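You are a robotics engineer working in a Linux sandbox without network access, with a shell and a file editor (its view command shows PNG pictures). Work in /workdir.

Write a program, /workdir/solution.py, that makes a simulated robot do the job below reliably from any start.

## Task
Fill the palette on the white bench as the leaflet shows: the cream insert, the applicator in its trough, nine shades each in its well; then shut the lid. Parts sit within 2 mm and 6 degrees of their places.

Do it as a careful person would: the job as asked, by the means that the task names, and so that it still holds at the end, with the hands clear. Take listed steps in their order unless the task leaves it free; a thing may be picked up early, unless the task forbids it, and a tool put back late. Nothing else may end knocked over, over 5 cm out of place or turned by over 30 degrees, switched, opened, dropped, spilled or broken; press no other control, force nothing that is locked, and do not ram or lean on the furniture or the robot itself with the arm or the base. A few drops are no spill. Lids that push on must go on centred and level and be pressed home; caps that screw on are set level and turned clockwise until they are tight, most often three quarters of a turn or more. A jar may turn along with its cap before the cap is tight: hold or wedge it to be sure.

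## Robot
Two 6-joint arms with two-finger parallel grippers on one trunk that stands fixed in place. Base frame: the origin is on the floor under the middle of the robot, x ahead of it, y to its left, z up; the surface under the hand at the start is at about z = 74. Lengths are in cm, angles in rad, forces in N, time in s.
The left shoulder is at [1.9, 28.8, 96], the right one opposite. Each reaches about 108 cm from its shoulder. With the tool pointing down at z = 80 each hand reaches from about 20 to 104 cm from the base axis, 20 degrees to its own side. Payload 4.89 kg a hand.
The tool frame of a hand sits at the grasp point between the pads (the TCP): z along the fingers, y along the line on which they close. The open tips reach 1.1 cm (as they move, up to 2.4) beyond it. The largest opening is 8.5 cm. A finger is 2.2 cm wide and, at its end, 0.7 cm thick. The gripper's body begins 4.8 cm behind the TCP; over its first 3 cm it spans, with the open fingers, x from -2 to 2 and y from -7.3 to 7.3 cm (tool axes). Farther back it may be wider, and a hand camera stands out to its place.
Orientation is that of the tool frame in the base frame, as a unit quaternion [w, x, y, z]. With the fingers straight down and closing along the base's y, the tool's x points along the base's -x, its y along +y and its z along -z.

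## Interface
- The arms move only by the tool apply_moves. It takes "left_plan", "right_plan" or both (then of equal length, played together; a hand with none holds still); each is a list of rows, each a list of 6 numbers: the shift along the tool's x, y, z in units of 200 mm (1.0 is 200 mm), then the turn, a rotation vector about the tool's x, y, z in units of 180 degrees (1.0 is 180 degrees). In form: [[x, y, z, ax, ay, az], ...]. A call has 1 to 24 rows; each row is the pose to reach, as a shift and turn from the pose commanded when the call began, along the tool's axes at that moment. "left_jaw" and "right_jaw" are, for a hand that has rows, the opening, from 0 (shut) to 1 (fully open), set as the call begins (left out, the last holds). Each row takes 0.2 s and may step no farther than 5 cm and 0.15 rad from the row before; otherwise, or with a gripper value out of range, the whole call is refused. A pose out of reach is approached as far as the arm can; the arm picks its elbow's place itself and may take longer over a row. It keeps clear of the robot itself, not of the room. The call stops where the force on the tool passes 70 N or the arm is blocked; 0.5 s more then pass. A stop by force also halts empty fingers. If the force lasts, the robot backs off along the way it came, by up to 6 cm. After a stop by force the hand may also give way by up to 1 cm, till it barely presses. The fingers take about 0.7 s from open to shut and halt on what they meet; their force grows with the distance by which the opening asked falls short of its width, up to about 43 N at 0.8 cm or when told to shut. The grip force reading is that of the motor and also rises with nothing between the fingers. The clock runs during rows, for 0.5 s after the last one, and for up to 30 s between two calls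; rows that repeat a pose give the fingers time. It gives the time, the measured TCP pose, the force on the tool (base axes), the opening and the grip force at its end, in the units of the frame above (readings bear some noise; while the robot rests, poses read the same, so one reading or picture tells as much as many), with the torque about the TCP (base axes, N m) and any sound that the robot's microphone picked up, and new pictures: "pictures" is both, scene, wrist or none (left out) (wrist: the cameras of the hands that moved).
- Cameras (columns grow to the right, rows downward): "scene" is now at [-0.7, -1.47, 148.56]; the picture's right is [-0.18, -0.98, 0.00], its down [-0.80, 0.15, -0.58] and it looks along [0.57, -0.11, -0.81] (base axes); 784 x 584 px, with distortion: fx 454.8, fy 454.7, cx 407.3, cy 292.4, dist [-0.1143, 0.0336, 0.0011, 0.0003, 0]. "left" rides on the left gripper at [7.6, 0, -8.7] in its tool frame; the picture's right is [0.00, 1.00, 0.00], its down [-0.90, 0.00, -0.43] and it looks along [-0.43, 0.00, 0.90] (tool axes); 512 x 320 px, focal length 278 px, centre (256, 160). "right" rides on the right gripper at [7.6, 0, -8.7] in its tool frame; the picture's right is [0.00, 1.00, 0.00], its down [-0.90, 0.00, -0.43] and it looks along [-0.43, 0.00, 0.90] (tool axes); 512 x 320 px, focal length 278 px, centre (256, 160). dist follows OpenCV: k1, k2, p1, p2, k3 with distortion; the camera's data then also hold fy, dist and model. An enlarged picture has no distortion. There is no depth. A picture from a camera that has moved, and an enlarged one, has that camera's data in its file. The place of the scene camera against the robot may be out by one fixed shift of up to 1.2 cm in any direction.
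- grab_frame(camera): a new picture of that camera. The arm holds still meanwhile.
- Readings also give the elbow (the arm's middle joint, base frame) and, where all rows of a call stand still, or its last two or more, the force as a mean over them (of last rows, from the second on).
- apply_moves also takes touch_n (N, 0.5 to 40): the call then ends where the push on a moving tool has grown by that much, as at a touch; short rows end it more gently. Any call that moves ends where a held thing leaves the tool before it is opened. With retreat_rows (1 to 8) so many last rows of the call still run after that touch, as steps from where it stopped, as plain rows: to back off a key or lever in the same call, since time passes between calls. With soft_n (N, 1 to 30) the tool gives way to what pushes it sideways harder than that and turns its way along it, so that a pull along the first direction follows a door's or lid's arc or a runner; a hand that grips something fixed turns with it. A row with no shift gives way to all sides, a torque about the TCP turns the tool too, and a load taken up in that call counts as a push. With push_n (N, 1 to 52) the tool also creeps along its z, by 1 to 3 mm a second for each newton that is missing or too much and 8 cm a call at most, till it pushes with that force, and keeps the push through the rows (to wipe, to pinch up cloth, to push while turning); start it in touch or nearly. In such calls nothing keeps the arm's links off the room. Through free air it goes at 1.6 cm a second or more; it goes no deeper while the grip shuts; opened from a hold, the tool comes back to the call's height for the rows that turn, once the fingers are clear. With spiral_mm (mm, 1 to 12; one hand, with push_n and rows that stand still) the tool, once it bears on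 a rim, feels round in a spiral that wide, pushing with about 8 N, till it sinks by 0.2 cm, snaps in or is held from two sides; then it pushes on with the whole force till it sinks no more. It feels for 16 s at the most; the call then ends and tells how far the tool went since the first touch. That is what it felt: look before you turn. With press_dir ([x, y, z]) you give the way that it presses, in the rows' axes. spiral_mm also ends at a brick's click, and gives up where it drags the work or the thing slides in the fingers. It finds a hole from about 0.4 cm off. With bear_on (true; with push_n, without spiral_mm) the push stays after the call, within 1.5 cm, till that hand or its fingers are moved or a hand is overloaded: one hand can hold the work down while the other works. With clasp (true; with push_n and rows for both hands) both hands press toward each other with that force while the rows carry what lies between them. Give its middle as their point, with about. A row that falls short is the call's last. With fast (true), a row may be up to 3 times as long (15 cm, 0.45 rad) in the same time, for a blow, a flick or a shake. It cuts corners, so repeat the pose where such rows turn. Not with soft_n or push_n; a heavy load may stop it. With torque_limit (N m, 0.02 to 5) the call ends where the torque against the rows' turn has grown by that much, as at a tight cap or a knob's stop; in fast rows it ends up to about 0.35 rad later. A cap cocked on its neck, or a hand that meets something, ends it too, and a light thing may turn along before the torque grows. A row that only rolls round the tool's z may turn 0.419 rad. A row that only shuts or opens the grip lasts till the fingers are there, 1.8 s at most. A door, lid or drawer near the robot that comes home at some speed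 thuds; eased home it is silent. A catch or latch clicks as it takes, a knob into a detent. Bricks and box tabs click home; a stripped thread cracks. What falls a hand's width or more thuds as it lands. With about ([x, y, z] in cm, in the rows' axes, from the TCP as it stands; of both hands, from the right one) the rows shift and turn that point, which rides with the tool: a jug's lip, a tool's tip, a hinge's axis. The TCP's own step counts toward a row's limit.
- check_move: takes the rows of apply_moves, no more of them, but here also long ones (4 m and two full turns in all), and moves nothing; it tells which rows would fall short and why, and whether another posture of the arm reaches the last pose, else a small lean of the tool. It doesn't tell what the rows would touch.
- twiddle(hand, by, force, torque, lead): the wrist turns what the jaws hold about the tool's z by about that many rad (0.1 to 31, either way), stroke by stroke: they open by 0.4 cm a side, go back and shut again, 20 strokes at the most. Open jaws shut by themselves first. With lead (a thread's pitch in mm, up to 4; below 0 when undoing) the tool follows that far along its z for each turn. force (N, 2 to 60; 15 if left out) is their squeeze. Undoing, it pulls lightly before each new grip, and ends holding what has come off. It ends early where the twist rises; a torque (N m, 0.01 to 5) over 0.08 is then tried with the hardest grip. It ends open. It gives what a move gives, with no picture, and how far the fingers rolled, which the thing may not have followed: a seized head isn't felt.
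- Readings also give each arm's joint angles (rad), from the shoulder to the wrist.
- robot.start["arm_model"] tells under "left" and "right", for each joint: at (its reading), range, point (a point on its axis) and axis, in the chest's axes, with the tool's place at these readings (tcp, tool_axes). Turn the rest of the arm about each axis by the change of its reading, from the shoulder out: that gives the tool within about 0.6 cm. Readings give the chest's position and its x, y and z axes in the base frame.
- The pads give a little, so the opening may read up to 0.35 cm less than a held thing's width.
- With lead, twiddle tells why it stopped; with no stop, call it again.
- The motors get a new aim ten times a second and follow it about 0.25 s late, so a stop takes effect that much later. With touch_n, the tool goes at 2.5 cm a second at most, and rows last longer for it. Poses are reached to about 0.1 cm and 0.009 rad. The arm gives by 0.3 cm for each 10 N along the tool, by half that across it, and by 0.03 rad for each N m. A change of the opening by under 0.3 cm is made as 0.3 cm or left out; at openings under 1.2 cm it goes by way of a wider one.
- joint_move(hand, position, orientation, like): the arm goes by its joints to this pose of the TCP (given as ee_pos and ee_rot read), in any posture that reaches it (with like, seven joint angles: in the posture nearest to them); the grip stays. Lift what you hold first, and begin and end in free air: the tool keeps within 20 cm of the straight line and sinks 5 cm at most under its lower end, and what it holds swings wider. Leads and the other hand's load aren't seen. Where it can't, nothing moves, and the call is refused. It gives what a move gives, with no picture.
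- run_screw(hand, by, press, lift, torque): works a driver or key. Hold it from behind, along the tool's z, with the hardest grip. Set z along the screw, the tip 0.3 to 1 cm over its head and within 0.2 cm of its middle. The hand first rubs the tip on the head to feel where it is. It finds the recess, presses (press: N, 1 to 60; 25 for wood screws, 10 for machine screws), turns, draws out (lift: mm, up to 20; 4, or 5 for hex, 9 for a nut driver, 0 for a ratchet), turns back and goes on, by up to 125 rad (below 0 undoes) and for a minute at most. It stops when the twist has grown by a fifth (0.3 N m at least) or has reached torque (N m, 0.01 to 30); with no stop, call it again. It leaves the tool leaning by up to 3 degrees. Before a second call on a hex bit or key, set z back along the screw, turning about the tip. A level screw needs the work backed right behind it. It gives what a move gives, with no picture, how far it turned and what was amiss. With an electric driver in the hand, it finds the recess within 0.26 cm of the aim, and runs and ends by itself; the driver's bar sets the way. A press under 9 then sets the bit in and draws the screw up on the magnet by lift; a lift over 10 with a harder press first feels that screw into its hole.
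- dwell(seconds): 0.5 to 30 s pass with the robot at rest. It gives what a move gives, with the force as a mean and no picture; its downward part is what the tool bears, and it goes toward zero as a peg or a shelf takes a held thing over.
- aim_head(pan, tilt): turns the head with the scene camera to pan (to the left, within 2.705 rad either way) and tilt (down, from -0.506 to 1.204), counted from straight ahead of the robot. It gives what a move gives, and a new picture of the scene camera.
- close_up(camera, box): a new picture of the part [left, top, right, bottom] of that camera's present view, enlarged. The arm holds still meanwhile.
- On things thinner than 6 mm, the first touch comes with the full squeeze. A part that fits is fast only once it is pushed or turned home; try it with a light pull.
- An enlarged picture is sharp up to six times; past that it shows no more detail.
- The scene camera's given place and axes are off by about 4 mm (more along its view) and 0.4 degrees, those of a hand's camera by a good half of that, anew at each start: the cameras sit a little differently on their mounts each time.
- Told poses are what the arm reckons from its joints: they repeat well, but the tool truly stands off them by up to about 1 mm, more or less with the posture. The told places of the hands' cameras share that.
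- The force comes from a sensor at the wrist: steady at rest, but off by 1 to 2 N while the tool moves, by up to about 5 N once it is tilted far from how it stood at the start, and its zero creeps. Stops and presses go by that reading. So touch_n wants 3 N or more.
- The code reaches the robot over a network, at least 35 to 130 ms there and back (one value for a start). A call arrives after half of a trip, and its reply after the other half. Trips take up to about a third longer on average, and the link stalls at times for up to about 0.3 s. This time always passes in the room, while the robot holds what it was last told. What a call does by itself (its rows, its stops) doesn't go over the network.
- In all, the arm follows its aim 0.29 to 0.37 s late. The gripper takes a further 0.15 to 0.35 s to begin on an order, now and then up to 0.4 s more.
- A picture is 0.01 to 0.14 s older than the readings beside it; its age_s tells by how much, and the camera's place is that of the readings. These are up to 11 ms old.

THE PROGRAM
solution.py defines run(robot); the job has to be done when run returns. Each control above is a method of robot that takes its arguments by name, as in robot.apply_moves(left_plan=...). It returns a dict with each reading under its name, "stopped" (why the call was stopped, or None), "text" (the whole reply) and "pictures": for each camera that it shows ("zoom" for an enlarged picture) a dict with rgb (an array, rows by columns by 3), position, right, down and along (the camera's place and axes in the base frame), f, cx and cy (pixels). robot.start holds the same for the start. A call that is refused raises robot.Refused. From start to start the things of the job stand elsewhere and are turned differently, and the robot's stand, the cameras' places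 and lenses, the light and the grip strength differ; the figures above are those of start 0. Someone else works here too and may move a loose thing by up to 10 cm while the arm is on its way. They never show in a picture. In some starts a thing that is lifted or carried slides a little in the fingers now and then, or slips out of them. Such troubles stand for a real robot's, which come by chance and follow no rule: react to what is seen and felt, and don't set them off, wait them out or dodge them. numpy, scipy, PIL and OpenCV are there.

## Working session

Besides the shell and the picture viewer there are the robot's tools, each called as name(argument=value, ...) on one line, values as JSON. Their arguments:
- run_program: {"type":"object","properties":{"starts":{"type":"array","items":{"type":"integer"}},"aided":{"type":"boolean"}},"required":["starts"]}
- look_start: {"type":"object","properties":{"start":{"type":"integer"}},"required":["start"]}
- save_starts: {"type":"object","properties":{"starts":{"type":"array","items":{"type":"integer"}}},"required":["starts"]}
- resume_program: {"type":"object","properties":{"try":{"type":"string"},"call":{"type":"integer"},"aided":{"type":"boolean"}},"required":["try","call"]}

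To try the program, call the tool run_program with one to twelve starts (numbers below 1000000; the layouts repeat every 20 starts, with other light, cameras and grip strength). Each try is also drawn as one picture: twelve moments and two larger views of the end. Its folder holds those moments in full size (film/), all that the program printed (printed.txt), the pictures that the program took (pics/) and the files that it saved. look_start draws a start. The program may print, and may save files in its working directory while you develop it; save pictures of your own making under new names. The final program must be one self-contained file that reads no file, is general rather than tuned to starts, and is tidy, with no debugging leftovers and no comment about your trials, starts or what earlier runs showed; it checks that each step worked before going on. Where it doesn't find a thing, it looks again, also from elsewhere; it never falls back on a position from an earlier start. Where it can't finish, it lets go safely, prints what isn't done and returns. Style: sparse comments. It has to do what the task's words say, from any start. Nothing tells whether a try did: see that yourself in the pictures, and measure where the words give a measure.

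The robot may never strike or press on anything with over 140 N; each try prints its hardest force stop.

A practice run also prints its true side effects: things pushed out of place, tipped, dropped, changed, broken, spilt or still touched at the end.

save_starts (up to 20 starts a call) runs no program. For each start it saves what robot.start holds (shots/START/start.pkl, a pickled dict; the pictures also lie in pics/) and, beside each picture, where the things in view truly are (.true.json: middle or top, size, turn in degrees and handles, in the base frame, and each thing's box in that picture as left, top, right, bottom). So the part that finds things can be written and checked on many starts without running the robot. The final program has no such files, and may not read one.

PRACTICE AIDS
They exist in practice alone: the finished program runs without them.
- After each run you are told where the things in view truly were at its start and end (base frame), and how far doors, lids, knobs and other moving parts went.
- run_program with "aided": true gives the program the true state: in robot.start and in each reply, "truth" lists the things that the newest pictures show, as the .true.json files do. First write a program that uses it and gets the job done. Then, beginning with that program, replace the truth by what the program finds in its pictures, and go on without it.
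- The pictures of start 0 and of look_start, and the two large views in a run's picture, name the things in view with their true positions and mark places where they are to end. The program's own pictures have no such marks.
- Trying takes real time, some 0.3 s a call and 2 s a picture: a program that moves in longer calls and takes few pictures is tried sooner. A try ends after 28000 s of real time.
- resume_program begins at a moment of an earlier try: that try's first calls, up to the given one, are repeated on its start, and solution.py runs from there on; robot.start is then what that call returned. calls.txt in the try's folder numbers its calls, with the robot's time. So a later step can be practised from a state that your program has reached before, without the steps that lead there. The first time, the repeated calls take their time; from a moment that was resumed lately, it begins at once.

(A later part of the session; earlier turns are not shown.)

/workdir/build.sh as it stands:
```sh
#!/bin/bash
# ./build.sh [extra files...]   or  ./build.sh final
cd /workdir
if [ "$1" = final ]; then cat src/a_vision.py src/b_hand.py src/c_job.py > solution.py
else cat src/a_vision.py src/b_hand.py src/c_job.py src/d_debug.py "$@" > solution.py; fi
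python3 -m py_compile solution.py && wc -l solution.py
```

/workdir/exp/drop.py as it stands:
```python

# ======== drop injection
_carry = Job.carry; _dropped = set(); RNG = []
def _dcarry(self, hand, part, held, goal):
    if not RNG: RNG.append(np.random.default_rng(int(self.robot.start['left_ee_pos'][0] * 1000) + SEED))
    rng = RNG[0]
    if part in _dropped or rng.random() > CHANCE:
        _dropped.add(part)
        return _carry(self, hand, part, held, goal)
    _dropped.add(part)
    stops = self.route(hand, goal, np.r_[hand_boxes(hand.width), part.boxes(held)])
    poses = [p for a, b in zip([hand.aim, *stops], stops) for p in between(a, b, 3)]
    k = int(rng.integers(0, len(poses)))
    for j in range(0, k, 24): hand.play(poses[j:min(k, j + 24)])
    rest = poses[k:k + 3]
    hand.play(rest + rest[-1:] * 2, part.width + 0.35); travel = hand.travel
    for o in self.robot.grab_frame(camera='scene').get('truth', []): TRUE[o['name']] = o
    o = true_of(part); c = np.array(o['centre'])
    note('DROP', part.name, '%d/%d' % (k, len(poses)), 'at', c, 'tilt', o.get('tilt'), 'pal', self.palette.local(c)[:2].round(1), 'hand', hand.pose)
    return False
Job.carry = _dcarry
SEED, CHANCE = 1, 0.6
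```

```bash
cd /workdir && sed -n 401,730p src/c_job.py; cat src/d_debug.py
```

```text
                continue
            top = max(part.corners(pose)[:, 2].max(), hand.rim + 0.5)
            above = tips_at(np.array([*pose.p[:2], top + 1.5]), options[0].yaw, part.opening)
            if not self.fly(hand, above, width=part.opening):
                self.measure_palette(hand)
                continue
            near = hand.look(pose.p, max(part.half) + 1)
            if near.faces(pose):
                pose, share = self.measure(part, [*views, near], [pose])
                if share < 0.65 or fit([near], part.outline, pose, LEVEL, 0.15)[1] < 0.5:
                    continue
                self.seen[part.name] = pose = self.on_perch(hand, part, near, pose)
            options = self.grips(hand, part, pose, self.palette, missed, views)
            options = [goal for goal in options if abs(goal.yaw - above.yaw) < 0.3]
            if options:
                missed.append(options[0])
                if held := self.grip(hand, part, pose, options[0], 0.24 if len(missed) < 4 else 0.12):
                    return hand, held
        raise Stuck(f"the {part.name} can't be picked up")

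    def grip(self, hand, part, pose, goal, least):
        """Takes a part if the fingertips get at least that far down its sides. Gives its pose in the hand."""
        above = goal.advanced(UP * (part.depth + 0.5 + np.sin(min(pose.tilt, 0.6))))
        hand.go(above.at_height(max(above.p[2], hand.aim.p[2])), above)
        hand.feel_to(goal)
        raised = 0.0 if part.leans_much(pose) else pose.tilt
        if hand.pose.local(pose.p)[2] + raised + tip_reach(part.width) > least:
            hand.set_jaw(part.squeeze)
            if hand.holds(part):
                held = hand.pose.inverse() @ pose
                return Pose.leaning([held.p[0], hand.middle, held.p[2]], 0, held.swing)
            hand.set_jaw(part.opening)
        return None

    # ------------------------------------------------------------ putting in

    def in_hand(self, hand, view, part, held):
        """Measures the held part anew, for it may have slid in the fingers."""
        expected, depth, pitch = hand.pose @ held, 0.01 if part in PANS else 0.1, 0.04 if part is INSERT else 0.01
        pose, share = fit([view], part.held_outline, expected, (0.05, 0.06, depth, 0.003, pitch, 0.02), 0.2)
        if share < 0.5 or abs(expected.change_to(pose)[0]) > 0.25:
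            starts = [expected.moved(-slide * UP).nudged(np.r_[0, 0, 0, 0, lean, 0])
                      for slide in (0.2, 0.5, -0.2) for lean in (0, -0.3, 0.3)]
            pose, share = best_of([fit([view], part.held_outline, start, (0.02, 0.05, 0.3, 0.003, 0.15, 0.02), 0.25)
                                   for start in starts])
            if share < 0.7:
                return held
        held = hand.pose.inverse() @ pose
        hand.middles.append(held.p[1])
        return Pose([held.p[0], hand.middle, held.p[2]], held.R)

    def find_place(self, hand, view, part):
        """Measures a part's place on the edges around it. None if they aren't where they were."""
        base = INSERT if part in PANS else PALETTE
        expected = self.place_of(hand, base)
        pose, share = fit([view], base.outline, expected, LEVEL)
        if share < 0.92:
            starts = [expected.advanced(shift) for shift in grid(*[(0, -0.35, 0.35)] * 2)]
            pose, share = best_of([fit([view], base.outline, start, LEVEL) for start in starts])
        if share < (0.85 if base is INSERT else 0.65):
            return None
        return pose @ expected.inverse() @ self.place_of(hand, part)

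    def follow(self, hand, part, place):
        """Takes note of where the palette stands, from where a part's place was found."""
        self.seen["palette"] = mean_pose([place @ self.place_of(hand, part).inverse() @ self.place_of(hand, PALETTE)])

    def sight(self, hand, part, held):
        """Measures the held part and its place from close by. Gives the part's pose and whether the place shows."""
        view = hand.look(hand.pose([-0.6, 0, -2.4]), max(3.0, part.half[0] * 1.1))
        held = self.in_hand(hand, view, part, held)
        if part not in PANS:
            view = hand.look()
        place = self.find_place(hand, view.hidden_by(part.boxes(held)), part)
        if place:
            self.follow(hand, part, place)
        return held, place is not None

    def stand_over(self, hand, part, held, yaw, height):
        """The hand's pose that has the part level over its place and nothing lower than `height` over the rim."""
        place = self.place_of(hand, part)
        yaw += wrap(place.yaw - held.yaw - yaw, part.period) if part.period else 0.0
        axes = spin(UP * yaw) @ spin(-held.swing * part.leans_much(held))
        middle = axes @ held(UP * sum(part.heights) / 2)
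        return Pose([*(place.p - middle)[:2], hand.rim + height - hand.lowest(axes, part, held)], axes)

    def line_up(self, hand, part, held, yaw):
        """Lowers a part to just over its place and trims its stand on what the camera shows."""
        goal = self.stand_over(hand, part, held, yaw, DROP_HEIGHT)
        hand.go(goal.at_height(hand.aim.p[2]))
        hand.go(goal.moved(0.6 * UP), step=1)
        if hand.feel_down_to(goal.p[2], 0.15):
            return False, held
        for _ in range(3):
            hand.settle(goal)
            if not hand.holds(part):
                break
            if part is not INSERT:
                held, _ = self.sight(hand, part, held)
            goal = self.stand_over(hand, part, held, yaw, DROP_HEIGHT)
            error = hand.pose.change_to(goal)
            if np.hypot(*error[:2]) < 0.04 and abs(error[5]) * part.half[0] < 0.04 and error[2] < 0.1:
                break
        return hand.holds(part), held

    def put_in(self, hand, part, held):
        """Carries a part to its place and lets it go there, unless it is lost on the way."""
        for _ in range(6):
            if hand.holds(part):
                hand.go_to_height(hand.rim + CARRY_HEIGHT - hand.lowest(hand.aim.R, part, held), step=0.6)
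            if not hand.holds(part):
                return
            yaw = yaws_like(self.palette.yaw, part.period or QUARTER)[0]
            lookout = self.stand_over(hand, part, held, yaw, CARRY_HEIGHT)
            if not self.carry(hand, part, held, lookout):
                continue
            if part is INSERT:
                # Right over the pocket, the insert would hide its edges.
                aside = np.copysign(1.0, -lookout.R[:, 1] @ self.palette.R[:, 1])
                hand.go(lookout.moved(spin(UP * yaw) @ [0.9, aside, -0.6]), step=1, rest=1)
            held, found = self.sight(hand, part, held)
            if not found or PALETTE.rim_share(hand.look().hidden_by(part.boxes(held)), self.palette) < 0.6:
                self.measure_palette(hand, part.boxes(held))
                self.fly(hand, self.stand_over(hand, part, held, yaw, CARRY_HEIGHT))
                continue
            ready, held = self.line_up(hand, part, held, yaw)
            if ready:
                if part is INSERT:
                    hand.feel_down_to(hand.aim.p[2] - 0.1 - POCKET_DEPTH)
                hand.set_jaw(part.loose)
                return
        raise Stuck(f"the {part.name} can't be brought to its place")

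    def inspect(self, hand, part, half):
        """Views of a part's place from three sides, each set right on the edges around that place."""
        for _ in range(2):
            views = [self.look_down(hand, self.place_of(hand, part).p, yaw, half, past=-3) for yaw in hand.sides]
            found = {view: place for view in views if (place := self.find_place(hand, view, part))}
            if len(found) > 1:
                self.follow(hand, part, mean_pose(list(found.values())))
                for view, place in found.items():
                    view.camera = self.place_of(hand, part) @ place.inverse() @ view.camera
                return list(found)
            self.measure_palette(hand)
        return []

    def check(self, hand, part, views):
        """A part's pose in the views, or None if it isn't near its place."""
        place = self.place_of(hand, part)
        if part is APPLICATOR:
            pose, share = best_of([fit(views, part.on_dark, place.advanced(shift), LYING, 0.3, 0.005)
                                   for shift in grid((-0.25, 0.25), (-0.3, 0, 0.3))])
            tilt = part.upright(fit(views, part.on_dark, pose, FREE, 0.3, 0.005)[0]).tilt
            return pose if share > 0.5 and tilt < 0.04 else None
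        pose, share = self.measure(part, views, [place], (0.2, 0.2, 0.3, 0.1, 0.1, 0.05), 0.2, 0.005)
        if share < 0.75:
            guesses = [match[1] for view in views if (match := part.spot(view, place.p + 0.2 * UP, 1.5))]
            pose, share = best_of([(pose, share), self.measure(part, views, guesses, FREE, 0.3, 0.005)])
        return pose if share > 0.5 else None

    def is_seated(self, hand, part, pose):
        place = self.place_of(hand, part)
        highest = pose.p[2] + part.half[0] * pose.tilt
        return apart(pose.p, place.p) < 0.14 and highest < place.p[2] + 0.19

    def shove_home(self, hand, part, pose, place, lower):
        """Narrows the fingers over a well, which shoves a pan that rests on its ribs until it drops in."""
        off = place.local(pose.p)[:2] - PAN_HALF * (place.R.T @ pose.R[:, 2])[:2]
        yaw = yaws_like(place.yaw + QUARTER * (abs(off[0]) > abs(off[1])), np.pi)[0]
        well = Pose.level(place.p, yaw)
        x, y, _ = well.local(pose.p)
        skew = abs(wrap(pose.yaw - place.yaw, QUARTER)) if part.period else 0.0
        opening = 2 * (PAN_HALF * (np.cos(skew) + np.sin(skew)) + abs(y) + 0.3)
        well = well.advanced([x, -hand.middle, 0])
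        height = 0.02 if over_rim(self.palette.local(well(tip_corners(opening)))).any() else -0.05
        goal = well.at_height(hand.rim + height - lower + tip_reach(part.width))
        if self.fly(hand, goal.moved(UP), width=opening):
            hand.settle(goal.moved(0.5 * UP))
            if not hand.feel_down_to(goal.p[2] + 0.08):
                hand.settle(goal, 0.025)
                hand.set_jaw(part.loose)
                hand.set_jaw(opening)

    def roll_home(self, hand, pose, place):
        """Rolls the applicator in its trough with one fingertip; the other hangs outside the palette."""
        yaw, opening = yaws_like(place.yaw, np.pi)[0], 3.4
        x, y, _ = place.local(pose.p)
        start = np.clip(1.5 * y, -0.33, 0.33)
        stroke = np.clip(-np.sign(y) * max(0.4, 2 * abs(y)), -0.36 - start, 0.36 - start)
        above = tips_at(place([x, start - (opening + FINGER) / 2, 1.2]), yaw, opening)
        if self.fly(hand, above, width=opening) and hand.feel_down_to(above.p[2] - 1.1, 0.06):
            hand.go(hand.aim.moved(-0.1 * UP), rest=1)
            hand.go(hand.aim.moved(stroke * place.R[:, 1]), step=0.1, rest=1)

    def seat(self, hand, part):
        """Checks a part that was let go and nudges it home if need be."""
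        for nudges in range(6):
            views = self.inspect(hand, part, max(part.half) + 2)
            pose = self.check(hand, part, views) if views else None
            if pose is None:
                return False
            self.seen[part.name], place = pose, self.place_of(hand, part)
            self.flaws.pop(part, None)
            if self.is_seated(hand, part, pose):
                return True
            if part in PANS and apart(pose.p, place.p) < 1.2 and nudges < 5:
                self.shove_home(hand, part, pose, place, 0.02 * nudges)
            elif part is APPLICATOR:
                if abs(place.local(pose.p)[1]) < 0.1 or nudges == 5:
                    # In its trough it can only be rolled, neither gripped nor slid lengthwise.
                    self.flaws[part] = apart(pose.p, place.p)
                    return True
                self.roll_home(hand, pose, place)
            else:
                return False
            self.shaken = True

    def fill(self, part, fumbled):
        for tries in range(7):
            self.shaken |= fumbled or tries > 0
            hand, held = self.pick(part, fumbled or tries > 0)
            if held:
                self.put_in(hand, part, held)
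                # A hand that loses its load runs on a little.
                overrun = hand.travel * min(1.0, 5 / (np.linalg.norm(hand.travel) + 0.01))
                self.seen[part.name] = Pose.level(hand.pose(held.p) - overrun, hand.pose.yaw).at_height(hand.rim)
                if hand.width < part.width + 0.2:
                    hand.set_jaw(part.opening)
            if apart(self.seen[part.name].p, self.place_of(hand, part).p) < 3 and self.seat(hand, part):
                self.placed.add(part)
                return
        raise Stuck(f"the {part.name} won't sit in its place")

    def go_over(self):
        """Looks whether the parts put in so far still sit in their places; any that doesn't is to be done again."""
        hand, self.shaken = self.hand_for(self.palette.p), False
        views = self.inspect(hand, INSERT, 8)
        for part in [part for part in PARTS if part in self.placed]:
            pose = self.check(hand, part, views) if views else None
            if not (pose and self.is_seated(hand, part, pose)) and not self.seat(hand, part):
                self.placed.remove(part)

    # ------------------------------------------------------------ the lid

    def swing_lid(self, hand):
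        """Forks the fingers over the lid's edge, lifts it past upright and lets it down."""
        opening, yaw = 5.0, yaws_like(self.palette.yaw, np.pi)[0]

        def fork(degrees, side):
            angle = np.radians(degrees)
            depth = 1.6 if degrees > 45 else min(1.6, opening * np.tan(angle) - 0.3)
            return tips_at(self.palette(lid_edge(angle) - [0, side * (opening / 2 - 0.2), depth]), yaw, opening)

        if not self.fly(hand, fork(140, 0.6), width=opening):
            return
        hand.go(*[fork(degrees, 1) for degrees in range(140, 79, -10)], step=1)
        hand.go(*[fork(degrees, -1) for degrees in (60, 50, 40, 30, 20, 15, 10, 6)], step=0.7)
        hand.go(hand.aim.moved(-1.5 * self.palette.R[:, 1]), step=0.3)

    def press_lid(self, hand):
        """Presses the lid's front until it is home. Tells whether it is."""
        if self.touch_front(hand, 2.0) is None and not hand.feel_down_to(hand.aim.p[2] - 2.0):
            return False
        if hand.tips < hand.rim + LID_SHUT_HEIGHT / 2:
            return False
        for _ in range(14):
            if hand.lift > 42 or (hand.lift > 10 and hand.clicked and hand.tips < hand.rim + LID_SHUT_HEIGHT + 0.1):
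                break
            hand.go(hand.aim.moved(-0.25 * UP), step=0.1, rest=1)
        hand.go(hand.aim.moved(1.5 * UP), step=0.2)
        return hand.feel_down_to(hand.aim.p[2] - 2.0) and abs(hand.tips - hand.rim - LID_SHUT_HEIGHT) < 0.15

    def shut_lid(self):
        for _ in range(3):
            hand = self.hand_for(self.palette(lid_edge(LID_OPEN)))
            self.measure_palette(hand)
            hand.clicked = False
            self.swing_lid(hand)
            if self.press_lid(hand) or self.press_lid(hand):
                return
        raise Stuck("the lid won't shut")

    # ------------------------------------------------------------ the whole

    def do(self):
        self.survey([PALETTE, *PARTS])
        if "palette" not in self.seen:
            self.search(PALETTE)
        handled = set()
        for _ in range(4 * len(PARTS)):
            if self.shaken and self.placed:
                self.go_over()
            elif self.left_to_do:
                part = self.left_to_do[0]
                self.fill(part, part in handled)
                handled.add(part)
                self.shaken |= not self.left_to_do
            elif np.linalg.norm(self.drawn) > 4:
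                self.slide_palette(self.hand_for(self.palette.p), -0.6 * self.drawn)
                self.drawn = np.zeros(3)
            else:
                return self.shut_lid()
        raise Stuck("not all parts stay in their places")

    def let_go(self):
        for hand in self.hands:
            if hand.grip > 5 and hand.width > 0.4:
                hand.feel_down_to(BENCH + tip_reach(hand.width), 0.2)
                hand.set_jaw(hand.width + 1)
            self.park(hand)


def run(robot):
    job = Job(robot)
    try:
        job.do()
    except (Stuck, robot.Refused) as reason:
        undone = [part.name for part in job.left_to_do] + ["lid"]
        print(f"Stopped: {reason}. Not done: {', '.join(undone)}.")
    for part, error in job.flaws.items():
        if error > TOLERANCE:
            print(f"Not done: the {part.name} lies {10 * error:.1f} mm off its place.")
    job.let_go()


# ======== development only
import pickle, functools, time, traceback
np.set_printoptions(suppress=True, linewidth=200, precision=3)
LOG = []; TRUE = {}; OUT = open('trace.txt', 'w'); STATE = dict(calls=0, depth=0)
def _f(v):
    if isinstance(v, Pose): return '<%.2f %.2f %.2f y%.1f t%.3f>' % (*v.p, np.degrees(v.yaw), v.tilt)
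    if isinstance(v, (Part, Hand)): return v.name
    if isinstance(v, View): return 'V%s' % getattr(v, 'n', '')
    if isinstance(v, (tuple, list)): return '(' + ' '.join(map(_f, v)) + ')'
    if isinstance(v, (float, np.floating)): return '%.2f' % v
    if isinstance(v, np.ndarray): return str(v.round(3)) if v.size < 8 else 'arr'
    if isinstance(v, (Job, Outline)): return ''
    return str(v)
def note(*a):
    print('[%d]' % STATE['calls'] + ' ' * STATE['depth'], *map(_f, a), file=OUT, flush=True)
def _wrap(owner, name, before=False):
    raw = owner.__dict__[name] if isinstance(owner, type) else owner[name]
    static = isinstance(raw, staticmethod); fn = raw.__func__ if static else raw
    def w(*a, **k):
        if before: note('>', name, *a)
        STATE['depth'] += 1
        try: r = fn(*a, **k)
        finally: STATE['depth'] -= 1
        note('<', name, *(() if before else a), '->', r); return r
    if isinstance(owner, type): setattr(owner, name, staticmethod(w) if static else w)
    else: owner[name] = w
for n in 'fill search look_around sweep survey prepare make_room shove_home locate roll_home swing_lid go_over lies_there'.split(): _wrap(Job, n, True)
for n in 'measure measure_palette touch_front on_perch grip in_hand find_place check is_seated press_lid route put_in'.split(): _wrap(Job, n)
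_wrap(globals(), 'fit'); _wrap(globals(), 'calibrate'); _wrap(Hand, 'feel_to'); _wrap(Part, 'spot')
_init = View.__init__
def _vinit(self, picture, white=None, mount=np.zeros(6), tool=None, boxes=None):
    _init(self, picture, white, mount, tool, boxes); self.n = len(LOG)
    LOG.append(dict(pic=dict(picture, rgb=cv2.imencode('.png', picture['rgb'])[1]), white=white, mount=mount, tool=tool and (tool.p, tool.R), boxes=boxes))
View.__init__ = _vinit
def true_of(part):
    key = {'insert': 'well insert'}.get(part.name, part.name)
    for n, o in TRUE.items():
        if key in n: return o
_ih = Job.in_hand
def _in(self, hand, view, part, held):
    r = _ih(self, hand, view, part, held); o = true_of(part)
    if o: note('TRUE held', part.name, hand.pose.local(np.array(o['centre']) - UP * sum(part.heights) / 2), 'tilt', o['tilt'], 'est', r)
    return r
Job.in_hand = _in
_settle = Hand.settle
def _s(self, goal, *a):
    c = STATE['calls']; _settle(self, goal, *a); note('settle', STATE['calls'] - c, self.pose.change_to(goal))
Hand.settle = _s
_jaw = Hand.set_jaw
def _j(self, w):
    _jaw(self, w); note('jaw', w, '->', self.width, self.grip, 'lift', self.lift, self.pose)
Hand.set_jaw = _j
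class Spy:
    def __init__(s, r): s.r = r; s.start = r.start; s.Refused = r.Refused
    def __getattr__(s, n):
        def call(**k):
            r = getattr(s.r, n)(**k); STATE['calls'] += 1
            for o in r.get('truth', []): TRUE[o['name']] = o
            h = [l for l in r.get('text', '').splitlines() if 'heard' in l or 'short' in l]
            if h or (r.get('stopped') and 'touch_n' not in k): note('!!', (r.get('stopped') or '')[:110], *[x[:150] for x in h])
            return r
        return call
def _errors():
    pal = TRUE['papaya palette']; ins = true_of(INSERT); out = []
    yaw = np.radians(ins['yaw'] + wrap(pal['yaw'] - ins['yaw'], 90) / 2 + 90 * round((pal['yaw'] - ins['yaw']) / 90))
    F = Pose.level(pal['centre'], yaw)
    for part in [INSERT, APPLICATOR] + PANS:
        o = true_of(part); want = [0, TROUGH_Y, 0.1] if part is APPLICATOR else WELLS.get(part.name, 0) + np.array([0, POCKET_Y, 0.3])
        e = F.local(np.array(o['centre'])) - want
        out.append('%s %.2f%s' % (part.name[:4], np.hypot(*e[:2]), '' if abs(e[2]) < 0.05 else ' z%+.1f' % e[2]))
    return ' '.join(out) + ' pal %s %s' % (pal['centre'][:2], pal['yaw'])
def _end(robot):
    r = robot.grab_frame(camera='scene')
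    if 'truth' in r:
        for o in r['truth']: TRUE[o['name']] = o
        note('END', _errors())
_sl = Job.shut_lid
def _shut(self):
    if TRUE: note('BEFORE LID', _errors())
    _sl(self)
Job.shut_lid = _shut
_run = run
def run(robot):
    try: _run(Spy(robot))
    except Exception: print(traceback.format_exc()[-900:])
    try: _end(robot)
    except Exception as e: note('END failed', e)
    pickle.dump(LOG, open('views.pkl', 'wb'))
```

```bash
cd /workdir && ./build.sh exp/drop.py && ls runs | tail -5 && df -h /workdir | tail -1
```

```text
1568 solution.py
031_start10
031_start15
031_start3
031_start7
031_start9
/dev/vda        252G  4.5G   77G   6% /
```

run_program(starts=[7,10,15,0,3,9], aided=true)

```text
start 7: the program ran to its end; ended at 1406 s after 750 calls; force stops 0; side effects: none; picture: runs/032_start7/film.png
truly, at the start (base frame, cm): papaya palette middle [58.0, -12.7, 74.6], turned 60.0 degrees; nine well insert middle [62.5, -41.8, 75.4], turned -102.0 degrees; square ivory matte pan middle [48.1, 26.9, 75.5], turned -104.0 degrees; round peach metallic pan middle [53.3, -39.8, 75.5], turned -102.0 degrees; square lemon shimmer pan middle [48.9, -31.9, 75.5], turned -102.0 degrees; square pink metallic pan middle [50.6, 12.2, 75.5], turned -104.0 degrees; round coral red matte pan middle [46.4, 20.3, 75.5], turned -104.0 degrees; square marigold satin pan middle [46.0, -45.2, 75.5], turned -102.0 degrees; square lilac matte pan middle [53.9, 25.4, 75.5], turned -104.0 degrees; round berry glitter pan middle [54.7, -33.2, 75.5], turned -102.0 degrees; round cocoa satin pan middle [44.8, 13.7, 75.5], turned -104.0 degrees; sponge applicator middle [61.7, 16.5, 75.6], turned 166.0 degrees; papaya palette lid middle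 [46.8, -6.2, 79.7], turned to 140.0 degrees (shut 0.0, open 140.0); square lagoon matte pan middle [51.8, -46.4, 75.5], turned -102.0 degrees; right eyeshadow tray middle [56.8, -40.6, 74.6], turned -102.0 degrees; round cobalt metallic pan middle [47.4, -38.5, 75.5], turned -102.0 degrees
truly, at the end (base frame, cm): papaya palette middle [58.1, -12.5, 74.6], turned 59.0 degrees; nine well insert middle [57.2, -12.0, 74.9], turned 149.0 degrees; square ivory matte pan middle [52.5, -13.1, 74.9], turned 148.0 degrees; round peach metallic pan middle [54.3, -10.2, 74.9], turned -138.0 degrees; square lemon shimmer pan middle [56.2, -7.3, 74.9], turned -122.0 degrees; square pink metallic pan middle [55.4, -14.8, 74.9], turned -122.0 degrees; round coral red matte pan middle [57.2, -12.0, 74.9], turned -127.0 degrees; square marigold satin pan middle [59.1, -9.1, 74.9], turned 148.0 degrees; square lilac matte pan middle [58.3, -16.6, 74.9], turned -122.0 degrees; round berry glitter pan middle [60.1, -13.7, 74.9], turned -138.0 degrees; round cocoa satin pan middle [61.9, -10.8, 74.9], turned 168.0 degrees; sponge applicator middle [63.0, -15.5, 74.7], turned 148.0 degrees; square lagoon matte pan middle [52.0, -46.5, 75.5], turned -103.0 degrees; round cobalt metallic pan middle [47.7, -38.5, 75.5], turned -103.0 degrees; right eyeshadow tray middle [57.0, -40.7, 74.6], turned -103.0 degrees
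truly, parts that move: papaya palette lid turns from 0 (shut) to 140 (open) degrees: 140 at the start, -0 to 140 on the way, -0 at the end

start 10: the program ran to its end; ended at 1370 s after 726 calls; force stops 0; side effects: none; picture: runs/032_start10/film.png
truly, at the start (base frame, cm): papaya palette middle [59.5, 4.8, 74.6], turned 111.0 degrees; nine well insert middle [62.9, -27.6, 75.4], turned -89.0 degrees; square ivory matte pan middle [46.6, 41.1, 75.5], turned -95.0 degrees; round peach metallic pan middle [53.5, -27.8, 75.5], turned -89.0 degrees; square lemon shimmer pan middle [47.4, -21.1, 75.5], turned -89.0 degrees; square pink metallic pan middle [51.3, 27.0, 75.5], turned -95.0 degrees; round coral red matte pan middle [46.0, 34.3, 75.5], turned -95.0 degrees; square marigold satin pan middle [47.6, -34.7, 75.5], turned -89.0 degrees; square lilac matte pan middle [52.6, 40.5, 75.5], turned -95.0 degrees; round berry glitter pan middle [53.4, -21.0, 75.5], turned -89.0 degrees; round cocoa satin pan middle [45.3, 27.5, 75.5], turned -95.0 degrees; sponge applicator middle [61.6, 32.8, 75.6], turned 175.0 degrees; square fern shimmer pan middle [51.9, 33.7, 75.5], turned -95.0 degrees; right eyeshadow tray middle [57.1, -27.7, 74.6], turned -89.0 degrees; square lagoon matte pan middle [53.6, -34.6, 75.5], turned -89.0 degrees; left eyeshadow tray middle [55.5, 33.4, 74.8], turned -95.0 degrees
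truly, at the end (base frame, cm): papaya palette middle [59.8, 4.5, 74.6], turned 111.0 degrees; nine well insert middle [58.8, 4.2, 74.9], turned 21.0 degrees; square ivory matte pan middle [56.8, -0.2, 74.9], turned -160.0 degrees; round peach metallic pan middle [55.6, 3.0, 74.9], turned -69.0 degrees; square lemon shimmer pan middle [54.4, 6.2, 74.9], turned -70.0 degrees; square pink metallic pan middle [60.0, 1.1, 74.9], turned -70.0 degrees; round coral red matte pan middle [58.9, 4.2, 74.9], turned -122.0 degrees; square marigold satin pan middle [57.6, 7.3, 74.9], turned -159.0 degrees; square lilac matte pan middle [63.2, 2.3, 74.9], turned -68.0 degrees; round berry glitter pan middle [62.0, 5.4, 74.9], turned -69.0 degrees; round cocoa satin pan middle [60.8, 8.5, 74.9], turned -73.0 degrees; sponge applicator middle [65.1, 6.6, 74.7], turned 20.0 degrees; square lagoon matte pan middle [53.6, -34.6, 75.5], turned -89.0 degrees; square fern shimmer pan middle [52.1, 33.8, 75.5], turned -96.0 degrees; left eyeshadow tray middle [55.7, 33.4, 74.8], turned -96.0 degrees; round cobalt metallic pan middle [47.5, -27.9, 75.5], turned -89.0 degrees
truly, parts that move: papaya palette lid turns from 0 (shut) to 140 (open) degrees: 140 at the start, -0 to 140 on the way, -0 at the end

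start 15: the program ran to its end; ended at 1309 s after 707 calls; force stops 0; side effects: none; picture: runs/032_start15/film.png
truly, at the start (base frame, cm): papaya palette middle [56.7, -2.5, 74.6], turned -62.0 degrees; nine well insert middle [68.0, -32.5, 75.4], turned -92.0 degrees; square ivory matte pan middle [52.7, 35.0, 75.5], turned -91.0 degrees; round peach metallic pan middle [58.6, -32.2, 75.5], turned -92.0 degrees; square lemon shimmer pan middle [52.8, -25.3, 75.5], turned -92.0 degrees; square pink metallic pan middle [58.3, 21.3, 75.5], turned -91.0 degrees; round coral red matte pan middle [52.5, 28.2, 75.5], turned -91.0 degrees; square marigold satin pan middle [52.5, -38.9, 75.5], turned -92.0 degrees; square lilac matte pan middle [58.7, 34.9, 75.5], turned -91.0 degrees; round berry glitter pan middle [58.8, -25.5, 75.5], turned -92.0 degrees; round cocoa satin pan middle [52.3, 21.4, 75.5], turned -91.0 degrees; sponge applicator middle [68.2, 27.8, 75.6], turned 179.0 degrees; papaya palette lid middle [68.1, 3.5, 79.7], turned to 140.0 degrees (shut 0.0, open 140.0); square lagoon matte pan middle [58.5, -39.0, 75.5], turned -92.0 degrees; square fern shimmer pan middle [58.5, 28.1, 75.5], turned -91.0 degrees; left eyeshadow tray middle [62.1, 28.0, 74.8], turned -91.0 degrees
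truly, at the end (base frame, cm): papaya palette middle [56.8, -2.4, 74.6], turned -61.0 degrees; nine well insert middle [57.7, -1.9, 74.9], turned -151.0 degrees; square ivory matte pan middle [59.1, 2.7, 74.9], turned -61.0 degrees; round peach metallic pan middle [60.7, -0.3, 74.9], turned -101.0 degrees; square lemon shimmer pan middle [62.3, -3.2, 74.9], turned 29.0 degrees; square pink metallic pan middle [56.0, 1.1, 74.9], turned -62.0 degrees; round coral red matte pan middle [57.7, -2.0, 74.9], turned -62.0 degrees; square marigold satin pan middle [59.3, -4.9, 74.9], turned -61.0 degrees; square lilac matte pan middle [53.2, -0.6, 74.9], turned -61.0 degrees; round berry glitter pan middle [54.7, -3.6, 74.9], turned -62.0 degrees; round cocoa satin pan middle [56.4, -6.6, 74.9], turned -61.0 degrees; sponge applicator middle [51.8, -5.3, 74.7], turned 28.0 degrees; square lagoon matte pan middle [58.4, -38.8, 75.5], turned -92.0 degrees; round cobalt metallic pan middle [52.6, -31.8, 75.5], turned -92.0 degrees; square fern shimmer pan middle [58.5, 28.1, 75.5], turned -91.0 degrees; right eyeshadow tray middle [62.2, -32.1, 74.6], turned -92.0 degrees
truly, parts that move: papaya palette lid turns from 0 (shut) to 140 (open) degrees: 140 at the start, -0 to 140 on the way, -0 at the end

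start 0: the program ran to its end; ended at 689 s after 403 calls; force stops 0; side effects: none; picture: runs/032_start0/film.png
truly, at the start (base frame, cm): papaya palette middle [48.0, -8.3, 74.6], turned -127.0 degrees; nine well insert middle [59.9, -35.1, 75.4], turned -90.0 degrees; square ivory matte pan middle [42.1, 27.3, 75.5], turned -85.0 degrees; round peach metallic pan middle [50.5, -35.1, 75.5], turned -90.0 degrees; square lemon shimmer pan middle [44.5, -28.3, 75.5], turned -90.0 degrees; square pink metallic pan middle [49.2, 14.3, 75.5], turned -85.0 degrees; round coral red matte pan middle [42.7, 20.6, 75.5], turned -85.0 degrees; square marigold satin pan middle [44.4, -41.9, 75.5], turned -90.0 degrees; square lilac matte pan middle [48.1, 27.8, 75.5], turned -85.0 degrees; round berry glitter pan middle [50.5, -28.3, 75.5], turned -90.0 degrees; round cocoa satin pan middle [43.2, 13.8, 75.5], turned -85.0 degrees; sponge applicator middle [58.3, 21.8, 75.6], turned -175.0 degrees; square lagoon matte pan middle [50.4, -41.9, 75.5], turned -90.0 degrees; square fern shimmer pan middle [48.6, 21.0, 75.5], turned -85.0 degrees; left eyeshadow tray middle [52.2, 21.3, 74.8], turned -85.0 degrees; right eyeshadow tray middle [54.1, -35.1, 74.6], turned -90.0 degrees
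truly, at the end (base frame, cm): papaya palette middle [48.0, -8.4, 74.6], turned -127.0 degrees; nine well insert middle [48.8, -9.0, 74.9], turned 143.0 degrees; square ivory matte pan middle [53.4, -8.3, 74.9], turned 143.0 degrees; round peach metallic pan middle [51.5, -10.9, 74.9], turned -127.0 degrees; square lemon shimmer pan middle [49.5, -13.7, 74.9], turned -127.0 degrees; square pink metallic pan middle [50.8, 4.7, 74.2], turned 113.0 degrees; round coral red matte pan middle [42.9, 20.5, 75.5], turned -85.0 degrees; square marigold satin pan middle [44.4, -41.9, 75.5], turned -90.0 degrees; square lilac matte pan middle [48.3, 27.8, 75.5], turned -85.0 degrees; round berry glitter pan middle [50.5, -28.3, 75.5], turned -90.0 degrees; round cocoa satin pan middle [43.5, 13.7, 75.5], turned -85.0 degrees; sponge applicator middle [43.3, -4.8, 74.7], turned -37.0 degrees; square lagoon matte pan middle [50.4, -41.9, 75.5], turned -90.0 degrees; right eyeshadow tray middle [54.1, -35.1, 74.6], turned -90.0 degrees; round cobalt metallic pan middle [44.5, -35.1, 75.5], turned -90.0 degrees
truly, parts that move: papaya palette lid turns from 0 (shut) to 140 (open) degrees: 140 at the start, 140 to 140 on the way, 140 at the end
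Stopped: the pink is nowhere to be seen. Not done: pink, coral, marigold, lilac, berry, cocoa, lid.

start 3: the program ran to its end; ended at 1448 s after 686 calls; force stops 0; side effects: none; picture: runs/032_start3/film.png
truly, at the start (base frame, cm): papaya palette middle [50.3, -0.7, 74.6], turned -12.0 degrees; nine well insert middle [59.7, -25.4, 75.4], turned -91.0 degrees; square ivory matte pan middle [46.8, 33.6, 75.5], turned -81.0 degrees; round peach metallic pan middle [50.3, -25.3, 75.5], turned -91.0 degrees; square lemon shimmer pan middle [44.4, -18.4, 75.5], turned -91.0 degrees; square pink metallic pan middle [54.7, 21.1, 75.5], turned -81.0 degrees; round coral red matte pan middle [47.8, 26.9, 75.5], turned -81.0 degrees; square marigold satin pan middle [44.3, -32.0, 75.5], turned -91.0 degrees; square lilac matte pan middle [52.7, 34.5, 75.5], turned -81.0 degrees; round berry glitter pan middle [50.4, -18.5, 75.5], turned -91.0 degrees; round cocoa satin pan middle [48.8, 20.2, 75.5], turned -81.0 degrees; sponge applicator middle [63.3, 29.2, 75.6], turned -171.0 degrees; papaya palette lid middle [52.9, 12.0, 79.7], turned to 140.0 degrees (shut 0.0, open 140.0); square fern shimmer pan middle [53.7, 27.8, 75.5], turned -81.0 degrees; left eyeshadow tray middle [57.3, 28.3, 74.8], turned -81.0 degrees; square lagoon matte pan middle [50.3, -32.1, 75.5], turned -91.0 degrees
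truly, at the end (base frame, cm): papaya palette middle [49.8, -4.0, 74.6], turned -13.0 degrees; nine well insert middle [50.0, -3.0, 74.9], turned 167.0 degrees; square ivory matte pan middle [47.4, 1.2, 74.9], turned -13.0 degrees; round peach metallic pan middle [50.7, 0.3, 74.9], turned 168.0 degrees; square lemon shimmer pan middle [54.1, -0.5, 74.9], turned 167.0 degrees; square pink metallic pan middle [51.2, 20.8, 74.6], turned -52.0 degrees; round coral red matte pan middle [47.0, 26.4, 75.5], turned -82.0 degrees; square marigold satin pan middle [44.4, -33.0, 75.5], turned -91.0 degrees; square lilac matte pan middle [52.0, 33.9, 75.5], turned -82.0 degrees; round berry glitter pan middle [50.8, -19.6, 75.5], turned -92.0 degrees; round cocoa satin pan middle [48.7, 20.2, 75.5], turned -77.0 degrees; sponge applicator middle [48.5, -9.7, 74.7], turned -104.0 degrees; square lagoon matte pan middle [50.4, -33.2, 75.5], turned -91.0 degrees; square fern shimmer pan middle [52.9, 27.2, 75.5], turned -82.0 degrees; left eyeshadow tray middle [56.5, 27.7, 74.8], turned -82.0 degrees; right eyeshadow tray middle [54.2, -26.5, 74.6], turned -91.0 degrees
truly, parts that move: papaya palette lid turns from 0 (shut) to 140 (open) degrees: 140 at the start, 140 to 140 on the way, 140 at the end
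Stopped: the pink can't be picked up. Not done: pink, coral, marigold, lilac, berry, cocoa, lid.

start 9: the program ran to its end; ended at 1045 s after 544 calls; force stops 0; side effects: none; picture: runs/032_start9/film.png
truly, at the start (base frame, cm): papaya palette middle [52.7, -10.1, 74.6], turned -13.0 degrees; nine well insert middle [62.1, -35.3, 75.4], turned -92.0 degrees; square ivory matte pan middle [45.5, 22.1, 75.5], turned -88.0 degrees; round peach metallic pan middle [52.7, -35.0, 75.5], turned -92.0 degrees; square lemon shimmer pan middle [46.9, -28.1, 75.5], turned -92.0 degrees; square pink metallic pan middle [52.0, 8.8, 75.5], turned -88.0 degrees; round coral red matte pan middle [45.7, 15.3, 75.5], turned -88.0 degrees; square marigold satin pan middle [46.5, -41.7, 75.5], turned -92.0 degrees; square lilac matte pan middle [51.5, 22.4, 75.5], turned -88.0 degrees; round berry glitter pan middle [52.9, -28.2, 75.5], turned -92.0 degrees; round cocoa satin pan middle [46.0, 8.5, 75.5], turned -88.0 degrees; sponge applicator middle [61.4, 15.9, 75.6], turned -178.0 degrees; square lagoon matte pan middle [52.5, -41.8, 75.5], turned -92.0 degrees; round cobalt metallic pan middle [46.7, -34.9, 75.5], turned -92.0 degrees; papaya palette lid middle [55.5, 2.5, 79.7], turned to 140.0 degrees (shut 0.0, open 140.0); right eyeshadow tray middle [56.3, -35.1, 74.6], turned -92.0 degrees
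truly, at the end (base frame, cm): papaya palette middle [51.5, -14.5, 74.6], turned -11.0 degrees; nine well insert middle [51.7, -13.5, 74.9], turned 169.0 degrees; square ivory matte pan middle [49.0, -9.4, 74.9], turned -101.0 degrees; round peach metallic pan middle [52.5, -10.1, 74.9], turned -172.0 degrees; square lemon shimmer pan middle [55.7, -10.8, 74.9], turned -102.0 degrees; square pink metallic pan middle [48.4, 8.8, 74.6], turned -66.0 degrees; round coral red matte pan middle [44.8, 14.8, 75.5], turned -88.0 degrees; square marigold satin pan middle [46.6, -43.5, 75.5], turned -91.0 degrees; square lilac matte pan middle [50.6, 21.7, 75.5], turned -88.0 degrees; round berry glitter pan middle [52.8, -30.1, 75.5], turned -91.0 degrees; round cocoa satin pan middle [45.9, 8.5, 75.3], turned -84.0 degrees; sponge applicator middle [50.4, -20.2, 74.7], turned -101.0 degrees; square lagoon matte pan middle [52.7, -43.6, 75.5], turned -91.0 degrees; round cobalt metallic pan middle [46.7, -36.7, 75.5], turned -91.0 degrees; right eyeshadow tray middle [56.3, -36.9, 74.6], turned -90.0 degrees
truly, parts that move: papaya palette lid turns from 0 (shut) to 140 (open) degrees: 140 at the start, 140 to 140 on the way, 140 at the end
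Stopped: the pink can't be picked up. Not done: pink, coral, marigold, lilac, berry, cocoa, lid.
```

```bash
cd /workdir && python3 sm.py 032 | sed -E 's/(G!){4,}/G!+/g'
```

```text
032_start0 l inse:g+ appl:g<z74.7 t90 -16.7,-7.8 @86>g+ OVER:++ ivor:g<z74.6 t0 -14.4,-11.1 @154>g+ OVER:+++ peac:g+ lemo:g+ pink:g<z74.2 t180 -12.2,-5.5 @265>ASlllWlllllllll
      END inse 0.05 appl 0.18 ivor 0.21 peac 0.19 lemo 0.09 pink 11.02 z-0.7 cora 30.12 z+0.6 mari 30.25 z+0.6 lila 32.07 z+0.6 berr 21.76 z+0.6 coco 23.41 z+0.6 pal [48.0, -8.4] -127.0
032_start3 ll inse:g+ appl:g-R+ OVER:++ ivor:g<z74.2 t0 -10.5,15.2 @148>Algfff+ OVER:+++ peac:g<z74.6 t0 4.6,-22. @227>g+ OVER:++++ lemo:g<z74.6 t0 -1.9,-16.3 @284>g+ OVER:+++++ pink:AlASlWDg<z74.6 t0 -6.4,23.2 @427>DDDDDDDG!DG!DDG!DG!D
      END inse 0.04 appl 0.10 ivor 0.13 peac 0.11 lemo 0.07 pink 23.44 z-0.3 cora 29.53 z+0.6 mari 30.60 z+0.6 lila 39.89 z+0.6 berr 13.40 z+0.6 coco 27.53 z+0.6 pal [49.8, -4.0] -13.0
032_start7 l inse:g+ appl:g<z75.3 t78 7.5,-0.8 @88>g(z+0.09@105)+ OVER:++ ivor:g<z75.1 t10 2.4,4.5 @145>G!G!G![LOST@197]G!g+ OVER:+++ peac:g+ lemo:g-P-P+ OVER:++++-+ pink:g+ cora:g<z74.6 t0 16.8,16.3 @445>g+ OVER:++++-+++ mari:g<z74.6 t0 -16.,-3.2 @504>g+ OVER:++++-+-+++ lila:g<z74.6 t0 21.9,16.9 @566>g+ OVER:++++-++++-+ berr:g+ coco:g<z74.2 t0 9.6,4.4 @669>g+ OVER:++++-+-+++-+++ LID:{heard: click@736}+
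      END inse 0.04 appl 0.05 ivor 0.04 peac 0.02 lemo 0.16 pink 0.09 cora 0.04 mari 0.16 lila 0.07 berr 0.02 coco 0.03 pal [58.1, -12.5] 59.0
032_start9 l inse:g+ appl:g(z+0.09@87)+ ivor:g+ peac:g<z75.2 t0 1.6,-3. @168>g[LOST@183]g+ OVER:++++ lemo:g<z74.6 t0 -0.,-13.8 @248>g+ OVER:++++-+ pink:Dg<z74.6 t0 -6.9,22.9 @326>G!+
      END inse 0.03 appl 0.06 ivor 0.08 peac 0.15 lemo 0.02 pink 21.62 z-0.3 cora 29.10 z+0.6 mari 30.57 z+0.6 lila 37.97 z+0.6 berr 13.41 z+0.6 coco 27.31 z+0.4 pal [51.5, -14.5] -11.0
032_start10 l inse:g<z75.4 t0 -30.1,7.9 @39>G!g+ OVER:+ appl:g+ ivor:g<z74.6 t0 35.6,-0.8 @180>g+ OVER:+?++ peac:g+ lemo:g<z75.1 t8 2.9,4.6 @265>-P+ OVER:+?++++ pink:g+ cora:g<z74.6 t0 26.9,2. @352>g+ OVER:+?++++++ mari:g<z74.6 t0 -31.,23.8 @414>g+ OVER:+?+++++++ lila:g<z75.1 t17 33.6,-6.7 @472>G!g+ OVER:+?+++++++-+ berr:g+ coco:g<z75.1 t8 4.,-2.2 @598>-P-P-P-P+ OVER:+?++++++++++ LID:{heard: click@712}+
      END inse 0.08 appl 0.08 ivor 0.09 peac 0.11 lemo 0.12 pink 0.16 cora 0.11 mari 0.00 lila 0.13 berr 0.06 coco 0.03 pal [59.8, 4.5] 111.0
032_start15 l inse:g+ appl:g<z75.5 t89 -4.4,-0.6 @89>g+ OVER:++ ivor:g<z74.2 t0 -10.5,5.1 @142>g+ OVER:+++ peac:g<z74.6 t0 23.,-10.7 @210>g+ OVER:++++ lemo:g-P-P-P-P-P-G!g+ OVER:++++-+ pink:g+ cora:g+ mari:g<z74.6 t0 19.4,-12.8 @549>g+ OVER:++++++++ lila:gf+ berr:g+ coco:g<z74.9 t1 3.6,-2.5 @672>+ OVER:+++++++++++ LID:{heard: click@693}+
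      END inse 0.02 appl 0.12 ivor 0.06 peac 0.06 lemo 0.04 pink 0.07 cora 0.11 mari 0.08 lila 0.11 berr 0.08 coco 0.09 pal [56.8, -2.4] -61.0
```

```bash
cd /workdir && cat tr.sh nv.py; W=200 ./tr.sh 032_start9 320 400 | head -90
```

```text
#!/bin/bash
# tr.sh run from to [all]
if [ -z "$4" ]; then F='< fit|< spot'; else F='^$'; fi
grep -Ev "$F" runs/$1/trace.txt | awk -F'[][]' -v a=${2:-0} -v b=${3:-9999} '$2>=a && $2<=b' | sed 's/   */ /g; s/ t0.000//g' | cut -c1-${W:-170}
"""near views of failed grips: nv.py run:from:to[:n] ..."""
from ov import *
from ov import _c
import re
ims=[]
for a in sys.argv[1:]:
    run,lo,hi,*n=a.split(':'); n=int(n[0]) if n else 1; last=None
    for l in open('runs/%s/trace.txt'%run):
        c=int(l[1:l.index(']')]) if l.startswith('[') else -1
        if not int(lo)<=c<=int(hi): continue
        if m:=re.search(r'on_perch +\w+ \w+ V(\d+)',l): last=int(m[1])
        if '< grip' in l and last and n>0:
            n-=1; v=getview(run,last); im=(255*(v.rgb/255.)**0.6).astype(np.uint8)
            im=cv2.resize(im,None,fx=0.65,fy=0.65,interpolation=cv2.INTER_AREA)
            cv2.putText(im,'%s %d %s'%(run[4:],c,'X' if 'None' in l else 'ok'),(3,14),0,0.5,(0,255,0),1); ims.append(im)
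    _c.clear()
save(ims,3)
[321] < feel_to left <51.90 8.69 77.30 y-87.8> -> False
[322] jaw 2.20 -> 2.56 17.60 lift -0.60 <51.90 8.65 77.28 y-87.9 t0.002>
[322] < grip left pink <51.92 8.69 75.61 y2.2> <51.90 8.69 77.30 y-87.8> 0.24 -> <-0.04 0.02 -1.67 y0.0 t0.002>
[323] < route left <48.29 -12.93 78.95 y-11.4> arr -> (<45.52 9.53 78.99 y-11.4> <42.07 -7.63 78.99 y-11.4> <48.29 -12.93 78.95 y-11.4>)
[326] DROP pink 5/21 at [49.1 9.2 74.6] tilt 0 pal [-6.9 22.9] hand <47.64 9.27 78.94 y-37.1 t0.004>
[326] < put_in left pink <-0.04 0.02 -1.67 y0.0 t0.002> -> None
[326] > locate left pink -0.65 True
[333] < measure pink (V92 V93 V94) (<49.13 8.99 74.45 y37.5> <49.12 9.23 75.06 y37.5> <49.10 9.47 75.66 y37.5> <49.55 9.30 74.45 y45.0 t0.800> <49.52 9.53 75.06 y45.0 t0.800> <49.49 9.76 75.66 y45.0 t
[333] < locate -> (V92 V93 V94)
[336] < measure pink (V92 V93 V94 V95) (<49.09 9.11 74.75 y32.8 t0.008>) -> (<49.08 9.11 74.79 y32.8 t0.015> 0.98)
[336] < on_perch left pink V95 <49.08 9.11 74.79 y32.8 t0.015> -> <49.08 9.11 74.79 y32.8 t0.015>
[338] < feel_to left <48.47 10.03 76.48 y-57.2> -> True
[338] < grip left pink <49.08 9.11 74.79 y32.8 t0.015> <48.47 10.03 76.48 y-57.2> 0.24 -> None
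[338] > locate left pink -1.00 True
[346] < measure pink (V96 V97 V98) (<48.90 8.82 74.45 y30.0> <48.89 9.07 75.06 y30.0> <48.87 9.32 75.66 y30.0> <49.32 9.13 74.45 y45.0 t0.800> <49.29 9.37 75.06 y45.0 t0.800> <49.26 9.61 75.66 y45.0 t
[346] < locate -> (V96 V97 V98)
[349] < measure pink (V96 V97 V98 V99) (<48.82 8.97 74.73 y32.8 t0.003>) -> (<48.82 8.97 74.76 y32.8 t0.012> 0.95)
[349] < on_perch left pink V99 <48.82 8.97 74.76 y32.8 t0.012> -> <48.82 8.97 74.76 y32.8 t0.012>
[351] < feel_to left <48.21 9.89 76.45 y-57.2> -> True
[351] < grip left pink <48.82 8.97 74.76 y32.8 t0.012> <48.21 9.89 76.45 y-57.2> 0.24 -> None
[351] > locate left pink -1.00 True
[359] < measure pink (V100 V101 V102) (<48.84 8.88 74.45 y30.0> <48.82 9.13 75.06 y30.0> <48.80 9.37 75.66 y30.0> <49.26 9.19 74.45 y45.0 t0.800> <49.22 9.43 75.06 y45.0 t0.800> <49.19 9.67 75.66 y45.
[359] < locate -> (V100 V101 V102)
[362] < measure pink (V100 V101 V102 V103) (<48.83 8.97 74.71 y32.8 t0.003>) -> (<48.82 8.97 74.75 y32.9 t0.014> 0.95)
[362] < on_perch left pink V103 <48.82 8.97 74.75 y32.9 t0.014> -> <48.82 8.97 74.75 y32.9 t0.014>
[364] < feel_to left <48.21 9.88 76.44 y-57.1> -> True
[364] < grip left pink <48.82 8.97 74.75 y32.9 t0.014> <48.21 9.88 76.44 y-57.1> 0.24 -> None
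[364] > locate left pink -1.00 True
[372] < measure pink (V104 V105 V106) (<48.85 8.88 74.45 y30.0> <48.82 9.13 75.06 y30.0> <48.80 9.37 75.66 y30.0> <49.26 9.19 74.45 y45.0 t0.800> <49.23 9.43 75.06 y45.0 t0.800> <49.19 9.67 75.66 y45.
[372] < locate -> (V104 V105 V106)
[375] < measure pink (V104 V105 V106 V107) (<48.83 8.97 74.73 y32.8 t0.015>) -> (<48.82 8.97 74.78 y32.7 t0.018> 0.95)
[375] < on_perch left pink V107 <48.82 8.97 74.78 y32.7 t0.018> -> <48.82 8.97 74.78 y32.7 t0.018>
[377] < feel_to left <48.21 9.89 76.47 y-57.3> -> True
[377] < grip left pink <48.82 8.97 74.78 y32.7 t0.018> <48.21 9.89 76.47 y-57.3> 0.12 -> None
[377] > locate left pink -1.00 True
[385] < measure pink (V108 V109 V110) (<48.85 8.89 74.45 y30.0> <48.82 9.13 75.06 y30.0> <48.80 9.37 75.66 y30.0> <49.26 9.09 74.45 y45.0 t0.800> <49.23 9.33 75.06 y45.0 t0.800> <49.19 9.57 75.66 y45.
[385] < locate -> (V108 V109 V110)
[388] < measure pink (V108 V109 V110 V111) (<48.81 8.96 74.78 y32.7 t0.020>) -> (<48.81 8.96 74.80 y32.8 t0.021> 0.98)
[388] < on_perch left pink V111 <48.81 8.96 74.80 y32.8 t0.021> -> <48.81 8.96 74.80 y32.8 t0.021>
[390] < feel_to left <48.20 9.88 76.49 y-57.2> -> True
[390] < grip left pink <48.81 8.96 74.80 y32.8 t0.021> <48.20 9.88 76.49 y-57.2> 0.12 -> None
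[390] > locate left pink -1.00 True
[398] < measure pink (V112 V113 V114) (<48.84 8.88 74.45 y30.0> <48.81 9.12 75.06 y30.0> <48.79 9.37 75.66 y30.0> <49.25 9.09 74.45 y45.0 t0.800> <49.21 9.32 75.06 y45.0 t0.800> <49.18 9.56 75.66 y45.
[398] < locate -> (V112 V113 V114)
```

```bash
cd /workdir && python3 nv.py 032_start9:326:545:6 032_start3:427:690:6
```

```text
(no output)
```

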